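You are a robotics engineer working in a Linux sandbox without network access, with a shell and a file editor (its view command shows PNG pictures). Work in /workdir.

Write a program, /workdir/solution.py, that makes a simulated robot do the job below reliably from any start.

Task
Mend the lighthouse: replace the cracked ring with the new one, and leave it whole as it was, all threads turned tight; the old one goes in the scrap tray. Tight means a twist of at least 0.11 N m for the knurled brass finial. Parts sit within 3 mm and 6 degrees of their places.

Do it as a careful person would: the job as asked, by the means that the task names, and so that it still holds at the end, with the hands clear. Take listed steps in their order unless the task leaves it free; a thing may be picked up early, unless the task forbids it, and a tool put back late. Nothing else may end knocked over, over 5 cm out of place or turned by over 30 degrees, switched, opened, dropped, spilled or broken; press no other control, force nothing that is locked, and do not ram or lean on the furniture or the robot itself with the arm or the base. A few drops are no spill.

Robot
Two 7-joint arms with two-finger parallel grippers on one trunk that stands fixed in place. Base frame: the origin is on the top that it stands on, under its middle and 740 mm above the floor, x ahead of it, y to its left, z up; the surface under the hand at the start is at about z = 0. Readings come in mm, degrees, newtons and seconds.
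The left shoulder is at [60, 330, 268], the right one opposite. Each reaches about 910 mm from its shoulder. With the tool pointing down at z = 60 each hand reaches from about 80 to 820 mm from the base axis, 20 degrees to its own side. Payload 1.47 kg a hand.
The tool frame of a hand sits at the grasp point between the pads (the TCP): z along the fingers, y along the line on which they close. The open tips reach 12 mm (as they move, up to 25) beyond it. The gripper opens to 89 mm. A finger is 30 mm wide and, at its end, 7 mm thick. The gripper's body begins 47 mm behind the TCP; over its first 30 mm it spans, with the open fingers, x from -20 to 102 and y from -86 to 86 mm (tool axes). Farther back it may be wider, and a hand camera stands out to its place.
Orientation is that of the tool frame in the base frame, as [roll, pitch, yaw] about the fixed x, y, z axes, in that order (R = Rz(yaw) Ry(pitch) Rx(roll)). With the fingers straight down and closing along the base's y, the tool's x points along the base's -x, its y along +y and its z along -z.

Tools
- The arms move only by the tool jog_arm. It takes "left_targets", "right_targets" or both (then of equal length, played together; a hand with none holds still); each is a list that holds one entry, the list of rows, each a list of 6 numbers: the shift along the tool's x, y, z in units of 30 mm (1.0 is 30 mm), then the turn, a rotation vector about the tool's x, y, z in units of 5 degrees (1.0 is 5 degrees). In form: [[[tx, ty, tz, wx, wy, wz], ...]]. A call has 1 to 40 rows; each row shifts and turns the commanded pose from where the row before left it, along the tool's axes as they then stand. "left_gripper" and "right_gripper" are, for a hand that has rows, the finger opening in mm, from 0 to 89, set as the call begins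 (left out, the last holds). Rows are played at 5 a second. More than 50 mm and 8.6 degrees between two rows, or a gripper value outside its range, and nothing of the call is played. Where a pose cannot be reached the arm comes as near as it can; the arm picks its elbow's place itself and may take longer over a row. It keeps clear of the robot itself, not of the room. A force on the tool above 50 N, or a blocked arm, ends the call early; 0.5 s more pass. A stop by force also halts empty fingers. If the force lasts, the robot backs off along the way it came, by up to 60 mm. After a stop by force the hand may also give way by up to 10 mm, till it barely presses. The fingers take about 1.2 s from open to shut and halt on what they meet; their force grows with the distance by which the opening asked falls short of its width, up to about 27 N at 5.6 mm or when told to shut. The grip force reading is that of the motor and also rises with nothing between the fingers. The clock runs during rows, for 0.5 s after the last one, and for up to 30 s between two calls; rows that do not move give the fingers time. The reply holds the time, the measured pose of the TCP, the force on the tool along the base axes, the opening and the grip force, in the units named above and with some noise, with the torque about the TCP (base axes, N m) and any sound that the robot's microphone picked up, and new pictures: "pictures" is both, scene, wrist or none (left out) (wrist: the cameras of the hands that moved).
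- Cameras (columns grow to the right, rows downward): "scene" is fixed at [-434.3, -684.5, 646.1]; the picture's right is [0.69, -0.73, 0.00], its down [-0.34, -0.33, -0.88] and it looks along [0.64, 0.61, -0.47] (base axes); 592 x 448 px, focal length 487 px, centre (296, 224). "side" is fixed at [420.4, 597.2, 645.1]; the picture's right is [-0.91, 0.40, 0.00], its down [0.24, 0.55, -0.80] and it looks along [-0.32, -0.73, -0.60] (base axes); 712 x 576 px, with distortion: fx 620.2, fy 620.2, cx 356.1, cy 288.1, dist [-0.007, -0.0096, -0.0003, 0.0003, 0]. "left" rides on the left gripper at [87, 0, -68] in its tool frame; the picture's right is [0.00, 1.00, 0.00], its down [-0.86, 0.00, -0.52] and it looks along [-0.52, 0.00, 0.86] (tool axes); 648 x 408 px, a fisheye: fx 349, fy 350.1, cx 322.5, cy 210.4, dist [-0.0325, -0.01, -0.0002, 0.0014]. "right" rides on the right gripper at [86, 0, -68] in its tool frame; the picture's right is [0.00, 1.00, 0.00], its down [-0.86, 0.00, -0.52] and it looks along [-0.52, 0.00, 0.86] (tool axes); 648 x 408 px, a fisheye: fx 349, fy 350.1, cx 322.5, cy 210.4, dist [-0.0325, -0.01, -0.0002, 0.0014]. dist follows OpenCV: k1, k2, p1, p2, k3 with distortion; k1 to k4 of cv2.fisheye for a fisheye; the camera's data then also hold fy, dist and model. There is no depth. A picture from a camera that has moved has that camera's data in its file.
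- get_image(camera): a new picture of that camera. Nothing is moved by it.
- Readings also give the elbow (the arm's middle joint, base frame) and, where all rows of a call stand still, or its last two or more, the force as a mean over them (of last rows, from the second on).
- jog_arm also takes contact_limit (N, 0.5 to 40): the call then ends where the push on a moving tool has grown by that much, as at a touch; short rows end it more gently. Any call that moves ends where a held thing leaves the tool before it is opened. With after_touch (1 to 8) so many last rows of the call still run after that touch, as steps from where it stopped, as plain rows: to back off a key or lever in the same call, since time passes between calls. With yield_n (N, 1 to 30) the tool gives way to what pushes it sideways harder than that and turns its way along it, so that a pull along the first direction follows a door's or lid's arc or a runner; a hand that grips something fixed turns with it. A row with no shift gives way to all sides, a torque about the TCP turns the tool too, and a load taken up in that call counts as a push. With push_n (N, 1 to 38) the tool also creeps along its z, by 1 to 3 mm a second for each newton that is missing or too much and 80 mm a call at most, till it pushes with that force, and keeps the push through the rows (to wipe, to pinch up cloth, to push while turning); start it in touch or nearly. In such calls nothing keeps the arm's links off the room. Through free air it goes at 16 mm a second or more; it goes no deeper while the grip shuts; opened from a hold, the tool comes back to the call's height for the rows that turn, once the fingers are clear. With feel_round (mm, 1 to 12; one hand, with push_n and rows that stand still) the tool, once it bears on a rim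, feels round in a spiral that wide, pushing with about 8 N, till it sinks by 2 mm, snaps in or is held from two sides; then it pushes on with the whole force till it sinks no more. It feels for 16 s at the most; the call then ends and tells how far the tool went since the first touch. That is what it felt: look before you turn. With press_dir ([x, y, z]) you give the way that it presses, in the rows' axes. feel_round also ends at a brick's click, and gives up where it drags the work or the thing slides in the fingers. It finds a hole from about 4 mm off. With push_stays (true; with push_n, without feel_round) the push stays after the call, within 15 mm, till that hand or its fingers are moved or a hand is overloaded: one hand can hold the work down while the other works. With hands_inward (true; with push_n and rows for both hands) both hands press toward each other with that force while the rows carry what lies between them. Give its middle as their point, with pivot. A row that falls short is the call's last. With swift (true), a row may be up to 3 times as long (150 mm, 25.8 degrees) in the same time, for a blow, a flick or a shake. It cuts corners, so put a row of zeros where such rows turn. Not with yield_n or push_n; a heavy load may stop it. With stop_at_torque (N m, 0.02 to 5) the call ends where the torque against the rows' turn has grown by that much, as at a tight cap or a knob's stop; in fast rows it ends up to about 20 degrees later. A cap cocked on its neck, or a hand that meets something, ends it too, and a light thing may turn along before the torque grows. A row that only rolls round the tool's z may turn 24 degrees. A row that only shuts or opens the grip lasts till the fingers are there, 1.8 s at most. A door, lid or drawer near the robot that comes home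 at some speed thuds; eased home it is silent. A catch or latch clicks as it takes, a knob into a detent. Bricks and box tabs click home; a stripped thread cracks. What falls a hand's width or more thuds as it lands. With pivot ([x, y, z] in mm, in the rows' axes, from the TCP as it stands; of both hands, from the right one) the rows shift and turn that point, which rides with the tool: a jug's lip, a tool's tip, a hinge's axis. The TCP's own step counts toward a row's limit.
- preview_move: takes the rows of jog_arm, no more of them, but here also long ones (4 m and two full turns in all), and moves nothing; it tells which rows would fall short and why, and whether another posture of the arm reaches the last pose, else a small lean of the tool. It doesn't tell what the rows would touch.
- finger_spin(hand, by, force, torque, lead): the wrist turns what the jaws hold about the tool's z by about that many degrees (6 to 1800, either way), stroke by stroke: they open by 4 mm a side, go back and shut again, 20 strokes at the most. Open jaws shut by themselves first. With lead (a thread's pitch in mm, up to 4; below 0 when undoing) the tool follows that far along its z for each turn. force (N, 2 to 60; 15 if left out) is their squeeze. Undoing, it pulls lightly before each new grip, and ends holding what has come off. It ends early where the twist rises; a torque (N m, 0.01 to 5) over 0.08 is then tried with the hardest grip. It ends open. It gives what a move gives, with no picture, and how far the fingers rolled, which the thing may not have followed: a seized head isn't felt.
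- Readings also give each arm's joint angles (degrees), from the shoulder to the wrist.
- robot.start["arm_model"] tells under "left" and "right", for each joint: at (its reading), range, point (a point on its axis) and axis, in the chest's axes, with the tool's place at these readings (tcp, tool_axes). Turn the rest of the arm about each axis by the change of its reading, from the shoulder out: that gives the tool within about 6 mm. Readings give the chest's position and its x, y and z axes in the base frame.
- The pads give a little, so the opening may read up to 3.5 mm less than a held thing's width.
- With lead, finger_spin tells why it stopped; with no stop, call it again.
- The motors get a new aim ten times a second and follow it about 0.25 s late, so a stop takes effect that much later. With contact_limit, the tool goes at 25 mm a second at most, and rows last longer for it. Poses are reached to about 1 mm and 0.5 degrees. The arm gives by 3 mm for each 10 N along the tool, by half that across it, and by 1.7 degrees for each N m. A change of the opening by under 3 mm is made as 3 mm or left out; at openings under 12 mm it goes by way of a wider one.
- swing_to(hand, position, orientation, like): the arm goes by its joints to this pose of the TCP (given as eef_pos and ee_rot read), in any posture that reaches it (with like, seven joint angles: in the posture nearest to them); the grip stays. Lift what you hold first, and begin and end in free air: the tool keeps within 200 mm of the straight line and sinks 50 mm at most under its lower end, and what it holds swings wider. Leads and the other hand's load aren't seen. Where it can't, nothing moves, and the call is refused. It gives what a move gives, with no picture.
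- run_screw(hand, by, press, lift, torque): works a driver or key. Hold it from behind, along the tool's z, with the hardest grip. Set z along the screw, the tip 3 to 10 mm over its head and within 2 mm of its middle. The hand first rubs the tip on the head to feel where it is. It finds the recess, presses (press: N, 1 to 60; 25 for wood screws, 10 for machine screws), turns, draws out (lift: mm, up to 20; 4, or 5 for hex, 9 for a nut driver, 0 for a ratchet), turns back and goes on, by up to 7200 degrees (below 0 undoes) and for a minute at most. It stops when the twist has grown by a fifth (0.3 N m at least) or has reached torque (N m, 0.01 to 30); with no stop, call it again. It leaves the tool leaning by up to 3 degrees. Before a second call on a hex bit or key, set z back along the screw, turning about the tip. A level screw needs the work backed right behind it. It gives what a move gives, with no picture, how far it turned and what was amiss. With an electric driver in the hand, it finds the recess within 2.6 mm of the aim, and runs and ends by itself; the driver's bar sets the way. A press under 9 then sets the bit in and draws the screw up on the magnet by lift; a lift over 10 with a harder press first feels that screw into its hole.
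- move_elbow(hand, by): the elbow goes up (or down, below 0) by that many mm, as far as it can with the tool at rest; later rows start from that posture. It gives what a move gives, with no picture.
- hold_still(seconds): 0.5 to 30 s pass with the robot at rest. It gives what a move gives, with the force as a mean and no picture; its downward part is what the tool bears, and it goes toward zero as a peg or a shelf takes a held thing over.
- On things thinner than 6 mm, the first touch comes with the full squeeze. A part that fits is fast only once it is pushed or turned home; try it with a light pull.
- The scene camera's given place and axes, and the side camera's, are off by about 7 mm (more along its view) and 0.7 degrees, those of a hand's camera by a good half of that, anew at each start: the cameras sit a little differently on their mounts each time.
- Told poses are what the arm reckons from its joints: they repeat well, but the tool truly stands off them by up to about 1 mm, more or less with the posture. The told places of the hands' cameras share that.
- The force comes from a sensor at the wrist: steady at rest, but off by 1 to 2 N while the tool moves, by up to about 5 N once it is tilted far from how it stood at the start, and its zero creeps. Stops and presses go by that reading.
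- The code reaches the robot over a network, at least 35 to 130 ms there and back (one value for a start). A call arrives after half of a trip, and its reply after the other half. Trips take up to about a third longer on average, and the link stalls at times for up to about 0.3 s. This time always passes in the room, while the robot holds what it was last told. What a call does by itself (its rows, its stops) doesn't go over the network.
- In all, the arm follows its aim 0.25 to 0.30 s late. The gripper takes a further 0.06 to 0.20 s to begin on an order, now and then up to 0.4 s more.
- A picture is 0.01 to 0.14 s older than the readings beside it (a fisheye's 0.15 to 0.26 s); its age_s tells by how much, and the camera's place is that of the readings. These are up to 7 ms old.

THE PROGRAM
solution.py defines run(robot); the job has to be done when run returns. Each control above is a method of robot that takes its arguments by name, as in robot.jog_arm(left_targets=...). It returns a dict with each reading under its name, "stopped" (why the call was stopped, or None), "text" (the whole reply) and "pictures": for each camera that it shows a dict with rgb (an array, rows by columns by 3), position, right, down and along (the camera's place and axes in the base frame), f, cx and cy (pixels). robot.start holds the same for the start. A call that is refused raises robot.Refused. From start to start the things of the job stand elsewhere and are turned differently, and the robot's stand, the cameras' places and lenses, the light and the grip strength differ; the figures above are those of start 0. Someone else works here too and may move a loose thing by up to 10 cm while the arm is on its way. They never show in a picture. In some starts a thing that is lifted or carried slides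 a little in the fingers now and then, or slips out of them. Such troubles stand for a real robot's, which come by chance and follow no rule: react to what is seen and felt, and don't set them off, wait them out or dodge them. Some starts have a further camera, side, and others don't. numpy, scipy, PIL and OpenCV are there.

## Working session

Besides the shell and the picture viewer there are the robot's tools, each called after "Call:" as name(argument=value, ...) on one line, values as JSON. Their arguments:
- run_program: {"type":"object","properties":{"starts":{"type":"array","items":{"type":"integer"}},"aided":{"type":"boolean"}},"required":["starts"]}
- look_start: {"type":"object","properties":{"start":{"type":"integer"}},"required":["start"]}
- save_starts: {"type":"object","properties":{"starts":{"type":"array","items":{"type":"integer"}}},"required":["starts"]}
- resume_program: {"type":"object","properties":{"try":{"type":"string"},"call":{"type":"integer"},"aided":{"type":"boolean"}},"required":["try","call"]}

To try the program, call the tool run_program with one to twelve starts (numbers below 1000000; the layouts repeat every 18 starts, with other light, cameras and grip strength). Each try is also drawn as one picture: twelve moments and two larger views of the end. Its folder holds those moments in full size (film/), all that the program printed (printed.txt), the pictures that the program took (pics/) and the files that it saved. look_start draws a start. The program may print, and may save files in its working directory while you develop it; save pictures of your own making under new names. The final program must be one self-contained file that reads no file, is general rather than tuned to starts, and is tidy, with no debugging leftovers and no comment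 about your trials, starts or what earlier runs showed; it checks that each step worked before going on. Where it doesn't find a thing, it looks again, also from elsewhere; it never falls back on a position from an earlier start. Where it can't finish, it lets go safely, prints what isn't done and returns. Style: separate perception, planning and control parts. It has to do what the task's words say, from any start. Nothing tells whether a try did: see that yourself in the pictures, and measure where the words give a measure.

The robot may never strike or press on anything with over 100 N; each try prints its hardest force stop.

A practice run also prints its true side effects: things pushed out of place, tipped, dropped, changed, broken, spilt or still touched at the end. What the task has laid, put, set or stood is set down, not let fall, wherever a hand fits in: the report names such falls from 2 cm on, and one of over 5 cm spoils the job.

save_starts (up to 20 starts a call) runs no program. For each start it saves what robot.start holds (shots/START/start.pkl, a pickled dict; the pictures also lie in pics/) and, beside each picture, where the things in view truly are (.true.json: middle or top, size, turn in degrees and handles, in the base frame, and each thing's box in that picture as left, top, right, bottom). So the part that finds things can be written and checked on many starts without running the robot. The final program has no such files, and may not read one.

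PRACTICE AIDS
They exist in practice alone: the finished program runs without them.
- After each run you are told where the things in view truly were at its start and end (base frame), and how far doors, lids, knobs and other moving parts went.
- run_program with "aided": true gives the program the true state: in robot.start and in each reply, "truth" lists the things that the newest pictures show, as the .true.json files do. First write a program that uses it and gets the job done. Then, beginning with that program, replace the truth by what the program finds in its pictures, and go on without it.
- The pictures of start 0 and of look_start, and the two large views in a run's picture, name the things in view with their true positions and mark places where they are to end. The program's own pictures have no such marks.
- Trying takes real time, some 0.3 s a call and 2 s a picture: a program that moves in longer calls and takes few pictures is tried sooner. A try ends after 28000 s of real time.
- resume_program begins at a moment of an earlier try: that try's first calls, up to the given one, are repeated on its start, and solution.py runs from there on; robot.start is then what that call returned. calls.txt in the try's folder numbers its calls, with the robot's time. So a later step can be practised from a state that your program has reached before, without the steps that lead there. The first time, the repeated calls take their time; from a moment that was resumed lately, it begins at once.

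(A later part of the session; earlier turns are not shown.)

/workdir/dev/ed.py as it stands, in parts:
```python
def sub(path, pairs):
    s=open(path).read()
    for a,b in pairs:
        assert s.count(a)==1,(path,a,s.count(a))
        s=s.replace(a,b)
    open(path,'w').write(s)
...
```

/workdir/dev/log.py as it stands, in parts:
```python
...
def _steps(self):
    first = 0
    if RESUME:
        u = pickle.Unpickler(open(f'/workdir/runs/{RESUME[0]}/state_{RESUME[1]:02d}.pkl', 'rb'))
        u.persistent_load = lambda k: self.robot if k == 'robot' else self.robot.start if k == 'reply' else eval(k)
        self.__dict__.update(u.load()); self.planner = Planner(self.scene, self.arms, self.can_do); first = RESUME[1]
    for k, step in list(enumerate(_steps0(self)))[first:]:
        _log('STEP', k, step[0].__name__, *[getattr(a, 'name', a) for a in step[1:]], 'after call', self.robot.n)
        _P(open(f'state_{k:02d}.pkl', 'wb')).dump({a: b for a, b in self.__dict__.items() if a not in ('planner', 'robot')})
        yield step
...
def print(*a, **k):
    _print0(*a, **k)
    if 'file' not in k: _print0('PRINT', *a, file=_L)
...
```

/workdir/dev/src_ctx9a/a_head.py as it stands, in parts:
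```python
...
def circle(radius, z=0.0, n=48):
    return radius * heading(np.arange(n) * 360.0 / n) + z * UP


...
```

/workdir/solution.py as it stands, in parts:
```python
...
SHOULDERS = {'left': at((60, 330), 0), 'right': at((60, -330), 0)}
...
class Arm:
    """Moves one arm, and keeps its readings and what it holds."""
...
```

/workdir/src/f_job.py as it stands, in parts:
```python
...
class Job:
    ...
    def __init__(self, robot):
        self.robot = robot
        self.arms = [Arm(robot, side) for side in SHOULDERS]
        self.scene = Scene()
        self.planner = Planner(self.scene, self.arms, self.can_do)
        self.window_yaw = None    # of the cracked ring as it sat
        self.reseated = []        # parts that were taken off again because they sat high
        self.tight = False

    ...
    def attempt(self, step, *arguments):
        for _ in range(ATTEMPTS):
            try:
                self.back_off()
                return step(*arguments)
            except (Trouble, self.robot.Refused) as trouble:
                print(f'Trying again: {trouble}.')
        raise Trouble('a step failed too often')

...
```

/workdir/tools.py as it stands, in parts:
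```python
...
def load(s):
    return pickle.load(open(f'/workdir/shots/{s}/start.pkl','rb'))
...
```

```bash
cd /workdir && cat > dev/yaws.py <<'EOF'
import sys,glob,pickle,re
for run in sys.argv[2:]:
    last=None; out=[]
    for f in sorted(glob.glob(f'/workdir/runs/{run}/shot_*.pkl')):
        d=pickle.load(open(f,'rb')); t={x['name']:x for x in d['truth']}.get(sys.argv[1])
        if t and '_probe' not in d['tag']:
            out.append(f"{f[-7:-4]}:{d['tag'].split('<')[1][:6] if '<' in d['tag'] else ''}{'*' if d['part'] and d['part'] in sys.argv[1] else ''} z{t['centre'][2]:.0f} {t['yaw']:.0f}") if (t['yaw'],round(t['centre'][2]/5))!=last else None
            last=(t['yaw'],round(t['centre'][2]/5))
    print(run,' | '.join(out))
EOF
python3 dev/yaws.py 'lighthouse roof' 037_start166 036_start168 037_start169 036_start170; python3 dev/yaws.py 'lighthouse lantern' 036_start175 037_start176 036_start167; python3 dev/yaws.py 'railed gallery' 036_start168 036_start171 036_start174
```

```text
037_start166 000:survey z127 -90 | 012:set_do* z115 -53 | 013:set_do z10 -53 | 047:aim* z180 -96 | 048:thread z127 -96
036_start168 000:survey z127 -90 | 015:set_do* z114 -162 | 016:set_do z10 -162 | 059:aim* z179 -91 | 060:thread z127 -92 | 064:tighte z127 -93 | 065:tighte z127 -96
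037_start169 000:survey z127 -90 | 013:set_do* z116 -19 | 014:set_do z10 -18 | 040:aim* z178 -89 | 041:thread z127 -89 | 045:tighte z127 -92
036_start170 000:survey z127 -90 | 016:set_do* z114 -132 | 017:set_do z10 -133 | 056:aim* z179 -91 | 057:thread z127 -91 | 061:tighte z127 -87
036_start175 000:survey z103 -90 | 017:set_do* z120 -22 | 018:set_do z14 -22 | 037:aim* z185 -85 | 038:thread z103 -84 | 047:tighte z103 -85
037_start176 000:survey z103 -90 | 015:set_do* z117 -50 | 016:set_do z14 -50 | 039:aim* z182 -87 | 040:thread z103 -86
036_start167 000:survey z103 -90 | 015:set_do* z119 -49 | 016:set_do z14 -49 | 048:aim* z183 -87 | 049:thread z103 -87
036_start168 000:survey z92 -90 | 021:set_do* z116 -85 | 022:set_do z10 -84 | 051:aim* z178 -92 | 052:thread z92 -93 | 065:tighte z92 -97
036_start171 000:survey z92 -90 | 019:set_do* z115 -45 | 020:set_do z10 -45 | 032:aim* z179 -86 | 033:thread z92 -86
036_start174 000:survey z92 -90 | 019:set_do* z114 4 | 020:set_do z10 4 | 036:aim* z179 -86 | 037:thread z92 -86
```

```bash
cd /workdir && cat > dev/yaws2.py <<'EOF'
import sys,glob,pickle,re,os
import numpy as np
wrap=lambda a,p=360:(a+p/2)%p-p/2
N={'roof':'lighthouse roof','lantern':'lighthouse lantern','gallery':'railed gallery','new ring':'new ring'}
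rows={k:[] for k in N}; moved={k:[] for k in N}
for run in sorted(os.listdir('runs')):
    if run[:3] not in('029','030','036','037'): continue
    prev=None; lastrest={}
    for f in sorted(glob.glob(f'runs/{run}/shot_*.pkl')):
        d=pickle.load(open(f,'rb')); T={x['name']:x for x in d['truth']}
        fr=d['pose'][1]; v=np.cross([0,0,1],fr[:,1]); az=np.degrees(np.arctan2(v[1],v[0]))
        if d['part'] in N and prev and prev['tag'].startswith('look<take') and N[d['part']] in T and N[d['part']] in prev['T']:
            n=N[d['part']]; rel0=wrap(prev['T'][n]['yaw']-prev['az']); rel1=wrap(T[n]['yaw']-az)
            rows[d['part']].append((rel0,wrap(rel1-rel0),prev['T'][n]['centre'][2]>50,run))
        for k,n in N.items():
            if n in T:
                c=np.array(T[n]['centre'])
                if k in lastrest and c[2]<20 and lastrest[k][0][2]<20 and np.linalg.norm(c-lastrest[k][0])>8 and d['part']!=k: moved[k].append((round(np.linalg.norm(c-lastrest[k][0])),round(wrap(T[n]['yaw']-lastrest[k][1]))))
                lastrest[k]=(c,T[n]['yaw'])
        prev=dict(tag=d['tag'],T=T,az=az)
import cv2
img=np.full((4*200,1100,3),255,np.uint8)
for i,(k,r) in enumerate(rows.items()):
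    a=np.array([x[:3] for x in r],float)
    print(k,len(a),'on rod sd',a[a[:,2]>0,1].std().round(1) if (a[:,2]>0).any() else '', 'table sd',a[a[:,2]==0,1].std().round(1),'max',abs(a[:,1]).max().round(1),'moved',moved[k])
    cv2.line(img,(0,i*200+100),(1100,i*200+100),(0,0,0)); cv2.putText(img,k,(5,i*200+20),0,.6,(0,0,0))
    for x,y,on in a: cv2.circle(img,(int((x%90)*12),int(i*200+100-y*10)),3,(0,0,255) if on else (255,0,0),-1)
cv2.imwrite('v/a.png',img)
EOF
python3 dev/yaws2.py
```

```text
roof 78 on rod sd 1.1 table sd 2.1 max 9.5 moved []
lantern 77 on rod sd 1.0 table sd 1.2 max 4.7 moved [(64, 0)]
gallery 77 on rod sd 0.8 table sd 1.5 max 5.8 moved [(68, 1)]
new ring 52 on rod sd  table sd 0.5 max 1.4 moved [(60, 1), (15, -39), (72, 2), (20, 11)]
```

View /workdir/v/a.png

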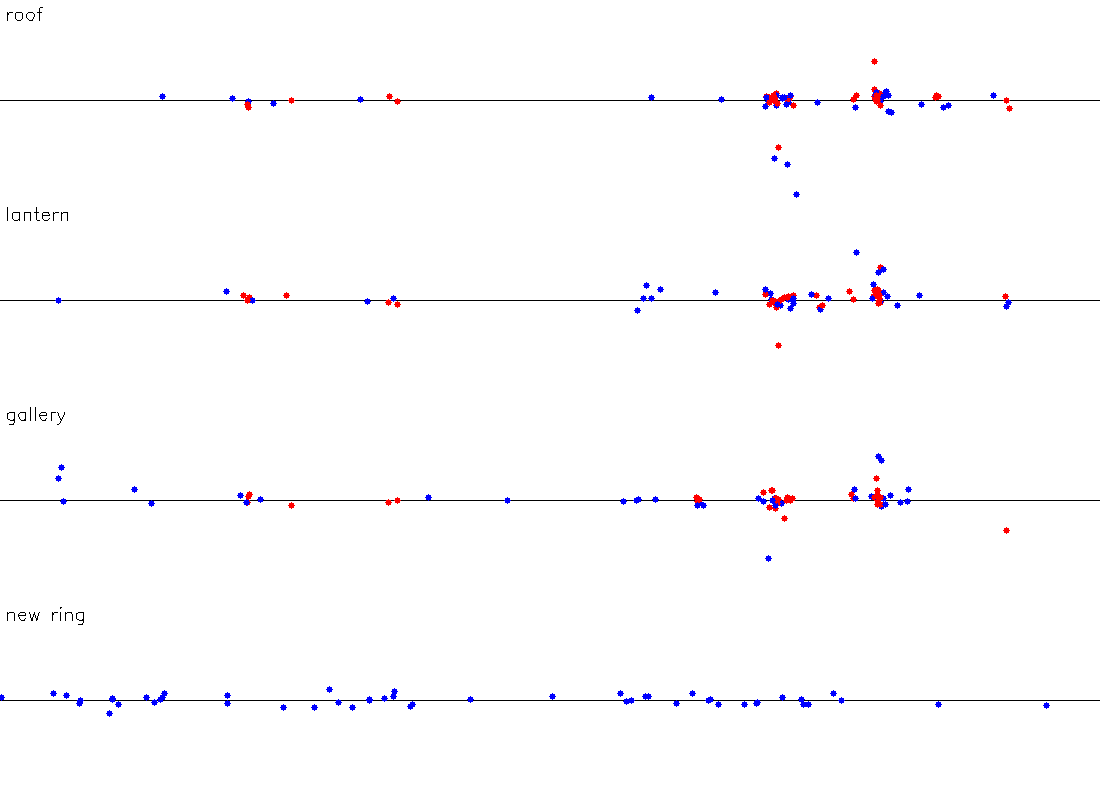

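```bash
cd /workdir && python3 - <<'EOF'
import sys; sys.path.insert(0,'dev')
from ed import sub
sub('src/f_job.py', [("""        self.robot = robot
        self.arms = [Arm(robot, side) for side in SHOULDERS]
""", """        self.setbacks = (Trouble, robot.Refused, ValueError, cv2.error)     # the last two from fits to poor pictures
        self.arms = [Arm(robot, side) for side in SHOULDERS]
"""),("""            except (Trouble, self.robot.Refused) as trouble:
                print(f'Trying again""", """            except self.setbacks as trouble:
                print(f'Trying again"""),("""            except (Trouble, self.robot.Refused) as trouble:
                print(f'The {arm.side} hand""", """            except self.setbacks as trouble:
                print(f'The {arm.side} hand""")])
EOF
grep -n "self.robot" src/f_job.py; sed -i 's/self.robot.n)/self.arms[0].robot.n)/; s/lambda k: self.robot if k == .robot. else self.robot.start/lambda k, r=self.arms[0].robot: r if k == "robot" else r.start/' dev/log.py
./build.sh; awk 'length>120' solution.py; grep -n -i "truth\|open(\|pickle\|start [0-9]\|trial\|debug\|todo" solution.py; tail -15 solution.py; rm -rf dev/src_ctx9b; cp -r src dev/src_ctx9b; md5sum solution.py
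```

```text
1940 lines
                self.attempt(self.rest, arm)
            except self.setbacks as trouble:
                print(f'The {arm.side} hand could not be brought to rest: {trouble}.')


def run(robot):
    job = Job(robot)
    try:
        for step in job.steps():
            job.attempt(*step)
    except Trouble as trouble:
        print(f'Giving up: {trouble}.')
    job.wind_up()
    missing = job.unfinished()
    print('Not done: ' + '; '.join(missing) + '.' if missing else 'The lighthouse is mended.')
a3ebb12910db58367b2b3f8fc71acf24  solution.py
```

Call:
run_program(starts=[177,178,179,180,181,182,183,184,185,186,187,188])

```text
start 177: the program ran to its end; ended at 769 s after 388 calls; force stops 0; side effects: none; picture: runs/038_start177/film.png
truly, at the start (base frame, mm): new ring middle [140.0, 67.0, 15.0], turned -4.0 degrees; railed gallery middle [190.0, -100.0, 92.0], turned -90.0 degrees; lighthouse lantern middle [190.0, -100.0, 103.0], turned -90.0 degrees; lighthouse roof middle [190.0, -100.0, 127.0], turned -90.0 degrees; knurled brass finial middle [190.0, -100.0, 148.0], turned -90.0 degrees; cracked ring middle [190.0, -100.0, 67.0], turned -90.0 degrees; mayak scrap top [309.0, 123.0, 4.0], turned -57.0 degrees; leaflet middle [524.0, -293.0, 133.0], turned -94.0 degrees; scrap tray middle [309.0, 123.0, 13.0], turned -57.0 degrees; glue bottle middle [595.0, 300.0, 60.0], turned -90.0 degrees
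truly, at the end (base frame, mm): new ring middle [190.0, -99.0, 67.0], turned -1.0 degrees; railed gallery middle [191.0, -99.0, 92.0], turned -89.0 degrees; lighthouse lantern middle [190.0, -100.0, 103.0], turned -87.0 degrees; lighthouse roof middle [191.0, -99.0, 127.0], turned -86.0 degrees; knurled brass finial middle [191.0, -99.0, 148.0], turned 75.0 degrees; cracked ring middle [309.0, 122.0, 19.0], turned 43.0 degrees; mayak scrap top [309.0, 123.0, 4.0], turned -57.0 degrees; leaflet middle [524.0, -293.0, 133.0], turned -94.0 degrees; glue bottle middle [595.0, 300.0, 60.0], turned -90.0 degrees; paint pot middle [585.0, 400.0, 26.0], turned -60.0 degrees
The finial bore a twist of 0.15 N m.
The lighthouse is mended.

start 178: the program ran to its end; ended at 704 s after 376 calls; force stops 0; side effects: none; picture: runs/038_start178/film.png
truly, at the start (base frame, mm): new ring middle [285.0, 103.0, 15.0], turned -78.0 degrees; railed gallery middle [240.0, -50.0, 92.0], turned -90.0 degrees; lighthouse lantern middle [240.0, -50.0, 103.0], turned -90.0 degrees; lighthouse roof middle [240.0, -50.0, 127.0], turned -90.0 degrees; knurled brass finial middle [240.0, -50.0, 148.0], turned -90.0 degrees; cracked ring middle [240.0, -50.0, 67.0], turned -90.0 degrees; mayak scrap top [142.0, 134.0, 4.0], turned -81.0 degrees; leaflet middle [528.0, -284.0, 133.0], turned -95.0 degrees; lighthouse rock middle [240.0, -50.0, 73.0], turned -90.0 degrees; scrap tray middle [142.0, 134.0, 13.0], turned -81.0 degrees
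truly, at the end (base frame, mm): new ring middle [240.0, -51.0, 67.0], turned -180.0 degrees; railed gallery middle [240.0, -51.0, 92.0], turned -90.0 degrees; lighthouse lantern middle [240.0, -51.0, 103.0], turned -90.0 degrees; lighthouse roof middle [240.0, -51.0, 127.0], turned -91.0 degrees; knurled brass finial middle [240.0, -50.0, 148.0], turned 83.0 degrees; cracked ring middle [142.0, 133.0, 19.0], turned -175.0 degrees; mayak scrap top [142.0, 134.0, 4.0], turned -81.0 degrees; leaflet middle [528.0, -284.0, 133.0], turned -95.0 degrees; glue bottle middle [645.0, 350.0, 60.0], turned -90.0 degrees
The finial bore a twist of 0.15 N m.
The lighthouse is mended.

start 179: the program ran to its end; ended at 707 s after 369 calls; force stops 0; side effects: none; picture: runs/038_start179/film.png
truly, at the start (base frame, mm): new ring middle [244.0, 77.0, 15.0], turned -56.0 degrees; railed gallery middle [240.0, -50.0, 92.0], turned -90.0 degrees; lighthouse lantern middle [240.0, -50.0, 103.0], turned -90.0 degrees; lighthouse roof middle [240.0, -50.0, 127.0], turned -90.0 degrees; knurled brass finial middle [240.0, -50.0, 148.0], turned -90.0 degrees; cracked ring middle [240.0, -50.0, 67.0], turned -90.0 degrees; mayak scrap top [220.0, 241.0, 4.0], turned -97.0 degrees; leaflet middle [462.0, -241.0, 133.0], turned -100.0 degrees; lighthouse rock middle [240.0, -50.0, 73.0], turned -90.0 degrees; scrap tray middle [220.0, 241.0, 13.0], turned -97.0 degrees
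truly, at the end (base frame, mm): new ring middle [240.0, -51.0, 67.0], turned -90.0 degrees; railed gallery middle [240.0, -50.0, 92.0], turned -90.0 degrees; lighthouse lantern middle [240.0, -50.0, 103.0], turned -90.0 degrees; lighthouse roof middle [240.0, -50.0, 127.0], turned -90.0 degrees; knurled brass finial middle [240.0, -50.0, 148.0], turned -97.0 degrees; cracked ring middle [219.0, 240.0, 19.0], turned -157.0 degrees; mayak scrap top [220.0, 241.0, 4.0], turned -97.0 degrees; leaflet middle [462.0, -241.0, 133.0], turned -100.0 degrees; glue bottle middle [645.0, 350.0, 60.0], turned -90.0 degrees; scrap tray middle [220.0, 241.0, 13.0], turned -97.0 degrees
The finial bore a twist of 0.15 N m.
The lighthouse is mended.

start 180: the program ran to its end; ended at 885 s after 452 calls; force stops 0; side effects: none; picture: runs/038_start180/film.png
truly, at the start (base frame, mm): new ring middle [93.0, -13.0, 15.0], turned -164.0 degrees; railed gallery middle [140.0, -150.0, 92.0], turned -90.0 degrees; lighthouse lantern middle [140.0, -150.0, 103.0], turned -90.0 degrees; lighthouse roof middle [140.0, -150.0, 127.0], turned -90.0 degrees; knurled brass finial middle [140.0, -150.0, 148.0], turned -90.0 degrees; cracked ring middle [140.0, -150.0, 67.0], turned -90.0 degrees; mayak scrap top [106.0, 160.0, 4.0], turned -55.0 degrees; leaflet middle [464.0, -373.0, 133.0], turned -101.0 degrees; lighthouse rock middle [140.0, -150.0, 73.0], turned -90.0 degrees
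truly, at the end (base frame, mm): new ring middle [139.0, -150.0, 67.0], turned -90.0 degrees; railed gallery middle [139.0, -150.0, 92.0], turned -90.0 degrees; lighthouse lantern middle [140.0, -149.0, 103.0], turned -90.0 degrees; lighthouse roof middle [140.0, -149.0, 127.0], turned -85.0 degrees; knurled brass finial middle [140.0, -150.0, 148.0], turned -77.0 degrees; cracked ring middle [105.0, 159.0, 19.0], turned -3.0 degrees; mayak scrap top [106.0, 160.0, 4.0], turned -55.0 degrees; leaflet middle [464.0, -373.0, 133.0], turned -101.0 degrees; paint pot middle [535.0, 350.0, 26.0], turned -60.0 degrees; glue bottle middle [545.0, 250.0, 60.0], turned -90.0 degrees
The finial bore a twist of 0.15 N m.
The lighthouse is mended.

start 181: the program ran to its end; ended at 754 s after 396 calls; force stops 0; side effects: none; picture: runs/038_start181/film.png
truly, at the start (base frame, mm): new ring middle [136.0, -13.0, 15.0], turned -21.0 degrees; railed gallery middle [190.0, -100.0, 92.0], turned -90.0 degrees; lighthouse lantern middle [190.0, -100.0, 103.0], turned -90.0 degrees; lighthouse roof middle [190.0, -100.0, 127.0], turned -90.0 degrees; knurled brass finial middle [190.0, -100.0, 148.0], turned -90.0 degrees; cracked ring middle [190.0, -100.0, 67.0], turned -90.0 degrees; mayak scrap top [98.0, 125.0, 4.0], turned 166.0 degrees; leaflet middle [508.0, -251.0, 133.0], turned -99.0 degrees
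truly, at the end (base frame, mm): new ring middle [189.0, -100.0, 67.0], turned 0.0 degrees; railed gallery middle [190.0, -101.0, 92.0], turned -90.0 degrees; lighthouse lantern middle [190.0, -100.0, 103.0], turned -89.0 degrees; lighthouse roof middle [190.0, -100.0, 127.0], turned -89.0 degrees; knurled brass finial middle [190.0, -100.0, 148.0], turned 82.0 degrees; cracked ring middle [99.0, 125.0, 19.0], turned 155.0 degrees; mayak scrap top [98.0, 125.0, 4.0], turned 166.0 degrees; leaflet middle [508.0, -251.0, 133.0], turned -99.0 degrees; glue bottle middle [595.0, 300.0, 60.0], turned -90.0 degrees; paint pot middle [585.0, 400.0, 26.0], turned -60.0 degrees
The finial bore a twist of 0.15 N m.
The lighthouse is mended.

start 182: the program ran to its end; ended at 737 s after 406 calls; force stops 0; side effects: none; picture: runs/038_start182/film.png
truly, at the start (base frame, mm): new ring middle [103.0, 112.0, 15.0], turned 68.0 degrees; railed gallery middle [219.0, 134.0, 92.0], turned 45.0 degrees; lighthouse lantern middle [219.0, 134.0, 103.0], turned 45.0 degrees; lighthouse roof middle [219.0, 134.0, 127.0], turned 45.0 degrees; knurled brass finial middle [219.0, 134.0, 148.0], turned 45.0 degrees; cracked ring middle [219.0, 134.0, 67.0], turned 45.0 degrees; mayak scrap top [107.0, -166.0, 4.0], turned 65.0 degrees; leaflet middle [378.0, 495.0, 133.0], turned 50.0 degrees; lighthouse rock middle [219.0, 134.0, 73.0], turned 45.0 degrees
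truly, at the end (base frame, mm): new ring middle [220.0, 135.0, 67.0], turned 134.0 degrees; railed gallery middle [220.0, 134.0, 92.0], turned 45.0 degrees; lighthouse lantern middle [220.0, 135.0, 103.0], turned 45.0 degrees; lighthouse roof middle [219.0, 135.0, 127.0], turned 45.0 degrees; knurled brass finial middle [219.0, 134.0, 148.0], turned -38.0 degrees; cracked ring middle [108.0, -166.0, 19.0], turned 152.0 degrees; mayak scrap top [107.0, -166.0, 4.0], turned 65.0 degrees; leaflet middle [378.0, 495.0, 133.0], turned 50.0 degrees
Trying again: the finial is not where it was.
The finial bore a twist of 0.15 N m.
The lighthouse is mended.

start 183: the program ran to its end; ended at 757 s after 394 calls; force stops 0; side effects: none; picture: runs/038_start183/film.png
truly, at the start (base frame, mm): new ring middle [198.0, 76.0, 15.0], turned -116.0 degrees; railed gallery middle [240.0, -50.0, 92.0], turned -90.0 degrees; lighthouse lantern middle [240.0, -50.0, 103.0], turned -90.0 degrees; lighthouse roof middle [240.0, -50.0, 127.0], turned -90.0 degrees; knurled brass finial middle [240.0, -50.0, 148.0], turned -90.0 degrees; cracked ring middle [240.0, -50.0, 67.0], turned -90.0 degrees; mayak scrap top [194.0, 274.0, 4.0], turned -105.0 degrees; leaflet middle [468.0, -180.0, 133.0], turned -99.0 degrees; lighthouse rock middle [240.0, -50.0, 73.0], turned -90.0 degrees
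truly, at the end (base frame, mm): new ring middle [240.0, -49.0, 67.0], turned 180.0 degrees; railed gallery middle [241.0, -49.0, 92.0], turned -90.0 degrees; lighthouse lantern middle [241.0, -49.0, 103.0], turned -90.0 degrees; lighthouse roof middle [240.0, -50.0, 127.0], turned -90.0 degrees; knurled brass finial middle [240.0, -49.0, 148.0], turned 47.0 degrees; cracked ring middle [194.0, 274.0, 19.0], turned 81.0 degrees; mayak scrap top [194.0, 274.0, 4.0], turned -105.0 degrees; leaflet middle [468.0, -180.0, 133.0], turned -99.0 degrees; glue bottle middle [645.0, 350.0, 60.0], turned -90.0 degrees
The finial bore a twist of 0.15 N m.
The lighthouse is mended.

start 184: the program ran to its end; ended at 746 s after 388 calls; force stops 0; side effects: none; picture: runs/038_start184/film.png
truly, at the start (base frame, mm): new ring middle [293.0, 54.0, 15.0], turned -179.0 degrees; railed gallery middle [240.0, -50.0, 92.0], turned -90.0 degrees; lighthouse lantern middle [240.0, -50.0, 103.0], turned -90.0 degrees; lighthouse roof middle [240.0, -50.0, 127.0], turned -90.0 degrees; knurled brass finial middle [240.0, -50.0, 148.0], turned -90.0 degrees; cracked ring middle [240.0, -50.0, 67.0], turned -90.0 degrees; mayak scrap top [154.0, 159.0, 4.0], turned -113.0 degrees; leaflet middle [508.0, -346.0, 133.0], turned -77.0 degrees; lighthouse rock middle [240.0, -50.0, 73.0], turned -90.0 degrees; scrap tray middle [154.0, 159.0, 13.0], turned -113.0 degrees
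truly, at the end (base frame, mm): new ring middle [240.0, -51.0, 67.0], turned -179.0 degrees; railed gallery middle [240.0, -51.0, 92.0], turned -91.0 degrees; lighthouse lantern middle [240.0, -50.0, 103.0], turned -91.0 degrees; lighthouse roof middle [240.0, -50.0, 127.0], turned -90.0 degrees; knurled brass finial middle [240.0, -50.0, 148.0], turned 83.0 degrees; cracked ring middle [154.0, 159.0, 19.0], turned -176.0 degrees; mayak scrap top [154.0, 159.0, 4.0], turned -113.0 degrees; leaflet middle [508.0, -346.0, 133.0], turned -77.0 degrees; glue bottle middle [645.0, 350.0, 60.0], turned -90.0 degrees
Trying again: the new ring is not where it was.
The finial bore a twist of 0.15 N m.
The lighthouse is mended.

start 185: the program ran to its end; ended at 840 s after 459 calls; force stops 0; side effects: none; picture: runs/038_start185/film.png
truly, at the start (base frame, mm): new ring middle [246.0, 26.0, 15.0], turned 131.0 degrees; railed gallery middle [190.0, -100.0, 92.0], turned -90.0 degrees; lighthouse lantern middle [190.0, -100.0, 103.0], turned -90.0 degrees; lighthouse roof middle [190.0, -100.0, 127.0], turned -90.0 degrees; knurled brass finial middle [190.0, -100.0, 148.0], turned -90.0 degrees; cracked ring middle [190.0, -100.0, 67.0], turned -90.0 degrees; mayak scrap top [206.0, 245.0, 4.0], turned -118.0 degrees; leaflet middle [467.0, -394.0, 133.0], turned -90.0 degrees; lighthouse rock middle [190.0, -100.0, 73.0], turned -90.0 degrees; scrap tray middle [206.0, 245.0, 13.0], turned -118.0 degrees
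truly, at the end (base frame, mm): new ring middle [190.0, -101.0, 67.0], turned 90.0 degrees; railed gallery middle [190.0, -101.0, 92.0], turned -90.0 degrees; lighthouse lantern middle [190.0, -101.0, 103.0], turned -89.0 degrees; lighthouse roof middle [190.0, -100.0, 127.0], turned -90.0 degrees; knurled brass finial middle [190.0, -100.0, 148.0], turned 1.0 degrees; cracked ring middle [206.0, 245.0, 19.0], turned 86.0 degrees; mayak scrap top [206.0, 245.0, 4.0], turned -118.0 degrees; leaflet middle [467.0, -394.0, 133.0], turned -90.0 degrees; glue bottle middle [595.0, 300.0, 60.0], turned -90.0 degrees; paint pot middle [585.0, 400.0, 26.0], turned -60.0 degrees
Trying again: the finial has left the fingers.
The finial bore a twist of 0.15 N m.
The lighthouse is mended.

start 186: the program ran to its end; ended at 968 s after 467 calls; force stops 0; side effects: none; picture: runs/038_start186/film.png
truly, at the start (base frame, mm): new ring middle [270.0, 378.0, 15.0], turned 126.0 degrees; railed gallery middle [240.0, 250.0, 92.0], turned -90.0 degrees; lighthouse lantern middle [240.0, 250.0, 103.0], turned -90.0 degrees; lighthouse roof middle [240.0, 250.0, 127.0], turned -90.0 degrees; knurled brass finial middle [240.0, 250.0, 148.0], turned -90.0 degrees; cracked ring middle [240.0, 250.0, 67.0], turned -90.0 degrees; mayak scrap top [210.0, 540.0, 4.0], turned -85.0 degrees; leaflet middle [467.0, -3.0, 133.0], turned -78.0 degrees; scrap tray middle [210.0, 540.0, 13.0], turned -85.0 degrees; lighthouse rock middle [240.0, 250.0, 73.0], turned -90.0 degrees; glue bottle middle [645.0, 650.0, 60.0], turned -90.0 degrees
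truly, at the end (base frame, mm): new ring middle [240.0, 249.0, 67.0], turned 180.0 degrees; railed gallery middle [240.0, 249.0, 92.0], turned -90.0 degrees; lighthouse lantern middle [239.0, 250.0, 103.0], turned -90.0 degrees; lighthouse roof middle [239.0, 250.0, 127.0], turned -91.0 degrees; knurled brass finial middle [239.0, 250.0, 148.0], turned 86.0 degrees; cracked ring middle [210.0, 541.0, 19.0], turned -142.0 degrees; mayak scrap top [210.0, 540.0, 4.0], turned -85.0 degrees; scrap tray middle [210.0, 540.0, 13.0], turned -85.0 degrees
The finial bore a twist of 0.15 N m.
The lighthouse is mended.

start 187: the program ran to its end; ended at 736 s after 376 calls; force stops 0; side effects: none; picture: runs/038_start187/film.png
truly, at the start (base frame, mm): new ring middle [232.0, 6.0, 15.0], turned -165.0 degrees; railed gallery middle [140.0, -50.0, 92.0], turned -90.0 degrees; lighthouse lantern middle [140.0, -50.0, 103.0], turned -90.0 degrees; lighthouse roof middle [140.0, -50.0, 127.0], turned -90.0 degrees; knurled brass finial middle [140.0, -50.0, 148.0], turned -90.0 degrees; cracked ring middle [140.0, -50.0, 67.0], turned -90.0 degrees; mayak scrap top [101.0, 191.0, 4.0], turned -96.0 degrees; leaflet middle [461.0, -195.0, 133.0], turned -94.0 degrees; glue bottle middle [545.0, 350.0, 60.0], turned -90.0 degrees
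truly, at the end (base frame, mm): new ring middle [140.0, -50.0, 67.0], turned -180.0 degrees; railed gallery middle [140.0, -50.0, 92.0], turned -90.0 degrees; lighthouse lantern middle [139.0, -50.0, 103.0], turned -85.0 degrees; lighthouse roof middle [140.0, -50.0, 127.0], turned -91.0 degrees; knurled brass finial middle [140.0, -50.0, 148.0], turned 69.0 degrees; cracked ring middle [101.0, 192.0, 19.0], turned -136.0 degrees; mayak scrap top [101.0, 191.0, 4.0], turned -96.0 degrees; leaflet middle [461.0, -195.0, 133.0], turned -94.0 degrees; glue bottle middle [545.0, 350.0, 60.0], turned -90.0 degrees; paint pot middle [535.0, 450.0, 26.0], turned -60.0 degrees
The finial bore a twist of 0.15 N m.
The lighthouse is mended.

start 188: the program ran to its end; ended at 833 s after 503 calls; force stops 0; side effects: none; picture: runs/038_start188/film.png
truly, at the start (base frame, mm): new ring middle [184.0, 237.0, 15.0], turned -43.0 degrees; railed gallery middle [240.0, 150.0, 92.0], turned -90.0 degrees; lighthouse lantern middle [240.0, 150.0, 103.0], turned -90.0 degrees; lighthouse roof middle [240.0, 150.0, 127.0], turned -90.0 degrees; knurled brass finial middle [240.0, 150.0, 148.0], turned -90.0 degrees; cracked ring middle [240.0, 150.0, 67.0], turned -90.0 degrees; mayak scrap top [175.0, 476.0, 4.0], turned -85.0 degrees; leaflet middle [534.0, -88.0, 133.0], turned -98.0 degrees; glue bottle middle [645.0, 550.0, 60.0], turned -90.0 degrees; scrap tray middle [175.0, 476.0, 13.0], turned -85.0 degrees; lighthouse rock middle [240.0, 150.0, 73.0], turned -90.0 degrees
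truly, at the end (base frame, mm): new ring middle [240.0, 149.0, 67.0], turned 90.0 degrees; railed gallery middle [240.0, 150.0, 92.0], turned -93.0 degrees; lighthouse lantern middle [240.0, 150.0, 103.0], turned -90.0 degrees; lighthouse roof middle [240.0, 150.0, 127.0], turned -90.0 degrees; knurled brass finial middle [174.0, 209.0, 12.0], turned 2.0 degrees; cracked ring middle [174.0, 476.0, 19.0], turned 6.0 degrees; mayak scrap top [175.0, 476.0, 4.0], turned -85.0 degrees; leaflet middle [534.0, -88.0, 133.0], turned -98.0 degrees
Trying again: the fingers missed the finial.
Trying again: no hand can get at the finial.
Trying again: no hand can get at the finial.
Trying again: no hand can get at the finial.
Trying again: no hand can get at the finial.
Trying again: no hand can get at the finial.
Trying again: no hand can get at the finial.
Trying again: no hand can get at the finial.
Giving up: a step failed too often.
Not done: the finial is not on the lighthouse; the finial has not been tightened.
```

```bash
cd /workdir && ls runs/038_start188 runs/038_start188/pics | tail -42 | tr '\n' ' '; head -3 runs/038_start188/calls.txt | cut -c1-300; wc -l runs/038_start188/calls.txt; grep -n "get_image" runs/038_start188/calls.txt | tail -14 | cut -c1-200
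```

```text
419_right.json 419_right.png 423_right.json 423_right.png 429_right.json 429_right.png 443_right.json 443_right.png 448_right.json 448_right.png 452_right.json 452_right.png 459_right.json 459_right.png 462_right.json 462_right.png 475_right.json 475_right.png 484_right.json 484_right.png 492_left.json 492_left.png 496_left.json 496_left.png 500_left.json 500_left.png 506_left.json 506_left.png 510_left.json 510_left.png 514_left.json 514_left.png 518_left.json 518_left.png 525_right.json 525_right.png 531_left.json 531_left.png 539_right.json 539_right.png 545_right.json 545_right.png 1 0.1 s preview_move
2 6.0 s jog_arm
3 6.1 s preview_move
503 runs/038_start188/calls.txt
414:414 713.4 s get_image
426:426 734.3 s get_image
435:435 749.4 s get_image
443:443 761.6 s get_image
447:447 765.0 s get_image
451:451 768.3 s get_image
456:456 773.1 s get_image
460:460 776.5 s get_image
464:464 781.5 s get_image
468:468 786.1 s get_image
475:475 793.6 s get_image
481:481 801.9 s get_image
488:488 814.5 s get_image
494:494 822.0 s get_image
```

View /workdir/runs/038_start188/film.png

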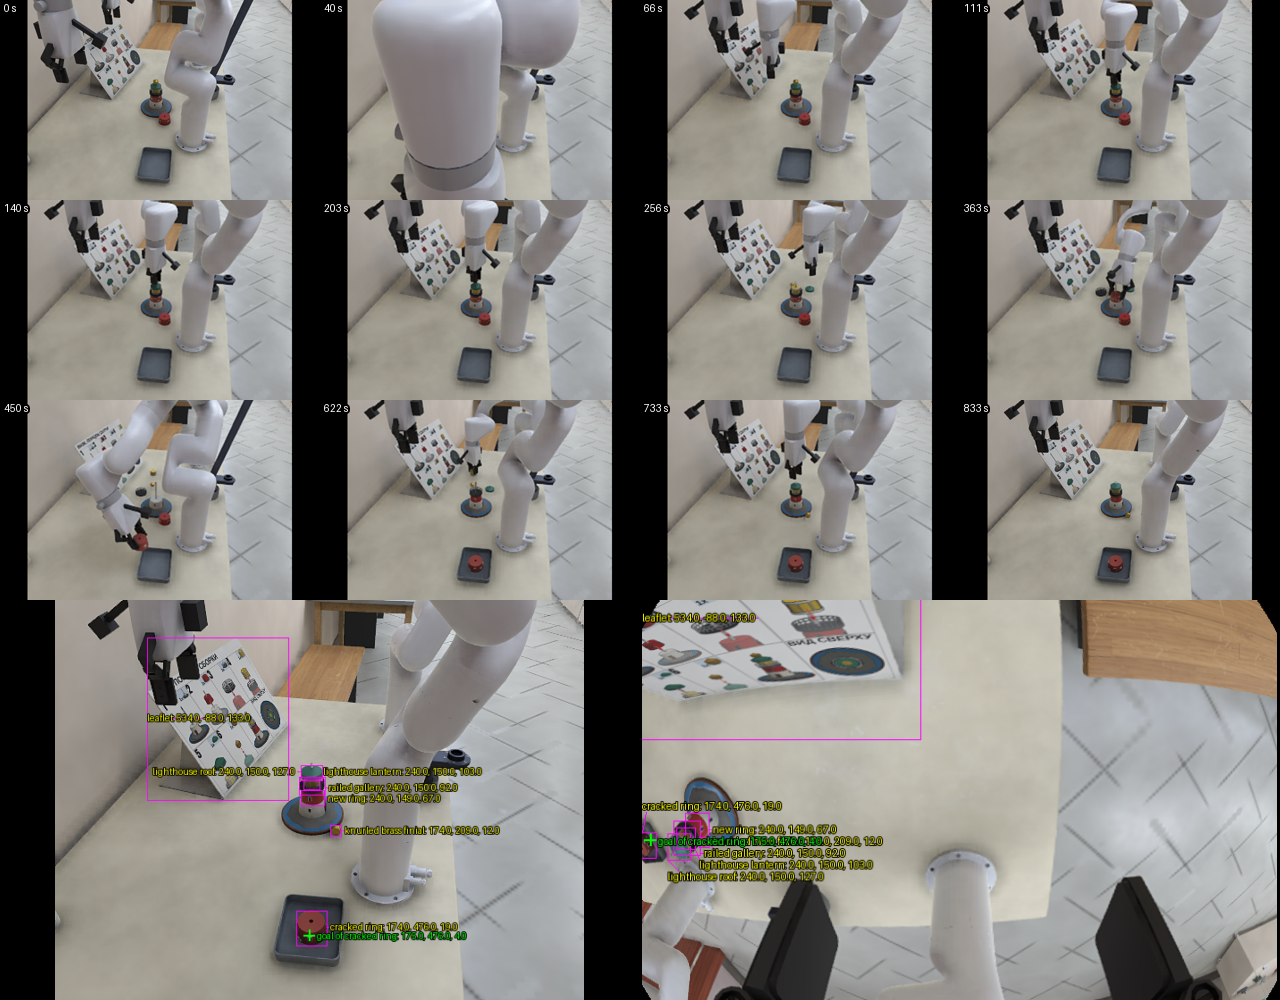

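```bash
cd /workdir && sed -n '396,436p' runs/038_start188/calls.txt | tr '\n' ';'; echo; cat > dev/q43.py <<'EOF'
import cv2,json,numpy as np,glob
fs=sorted(glob.glob('/workdir/runs/038_start188/pics/*_*.png'))
fs=[f for f in fs if 440<=int(f.split('/')[-1][:3])<=500]
ims=[]
for f in fs[:9]:
    im=cv2.imread(f); j=json.load(open(f[:-3]+'json')); print(f[-13:],np.round(j['position']),{k:v for k,v in j.items() if k in('t','age_s')})
    im=cv2.resize(im,None,fx=.7,fy=.7); cv2.putText(im,f[-13:-4],(5,15),0,.5,(0,255,255)); ims.append(im)
while len(ims)%3: ims.append(ims[0]*0)
cv2.imwrite('/workdir/v/a.png',np.vstack([np.hstack(ims[i:i+3]) for i in range(0,len(ims),3)]))
EOF
python3 dev/q43.py
```

```text
396 689.3 s get_image;397 690.8 s preview_move;398 690.9 s preview_move;399 693.4 s jog_arm;400 694.4 s hold_still;401 694.5 s get_image;402 699.8 s jog_arm;403 700.9 s hold_still;404 700.9 s get_image;405 702.2 s jog_arm;406 703.6 s jog_arm;407 705.4 s jog_arm;408 705.7 s preview_move;409 709.8 s jog_arm;410 710.9 s hold_still;411 710.9 s get_image;412 712.3 s jog_arm;413 713.3 s hold_still;414 713.4 s get_image;415 714.8 s jog_arm;416 717.9 s jog_arm;417 718.9 s hold_still;418 720.2 s jog_arm;419 721.3 s hold_still;420 724.1 s jog_arm;421 725.5 s jog_arm;422 726.8 s jog_arm;423 727.3 s preview_move;424 733.2 s jog_arm;425 734.2 s hold_still;426 734.3 s get_image;427 736.9 s jog_arm;428 738.8 s jog_arm;429 739.8 s jog_arm;430 741.4 s jog_arm;431 742.6 s jog_arm;432 743.2 s preview_move;433 748.3 s jog_arm;434 749.3 s hold_still;435 749.4 s get_image;436 750.1 s preview_move;
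443_right.png [256. 234. 262.] {'age_s': 0.212}
448_right.png [353.  36. 201.] {'age_s': 0.213}
452_right.png [354.  38.  96.] {'age_s': 0.224}
459_right.png [161. 181. 266.] {'age_s': 0.222}
462_right.png [151. 184. 269.] {'age_s': 0.217}
475_right.png [161. 180. 267.] {'age_s': 0.206}
484_right.png [396. 175. 268.] {'age_s': 0.209}
/492_left.png [351.  40. 268.] {'age_s': 0.239}
/496_left.png [381. 100. 414.] {'age_s': 0.25}
```

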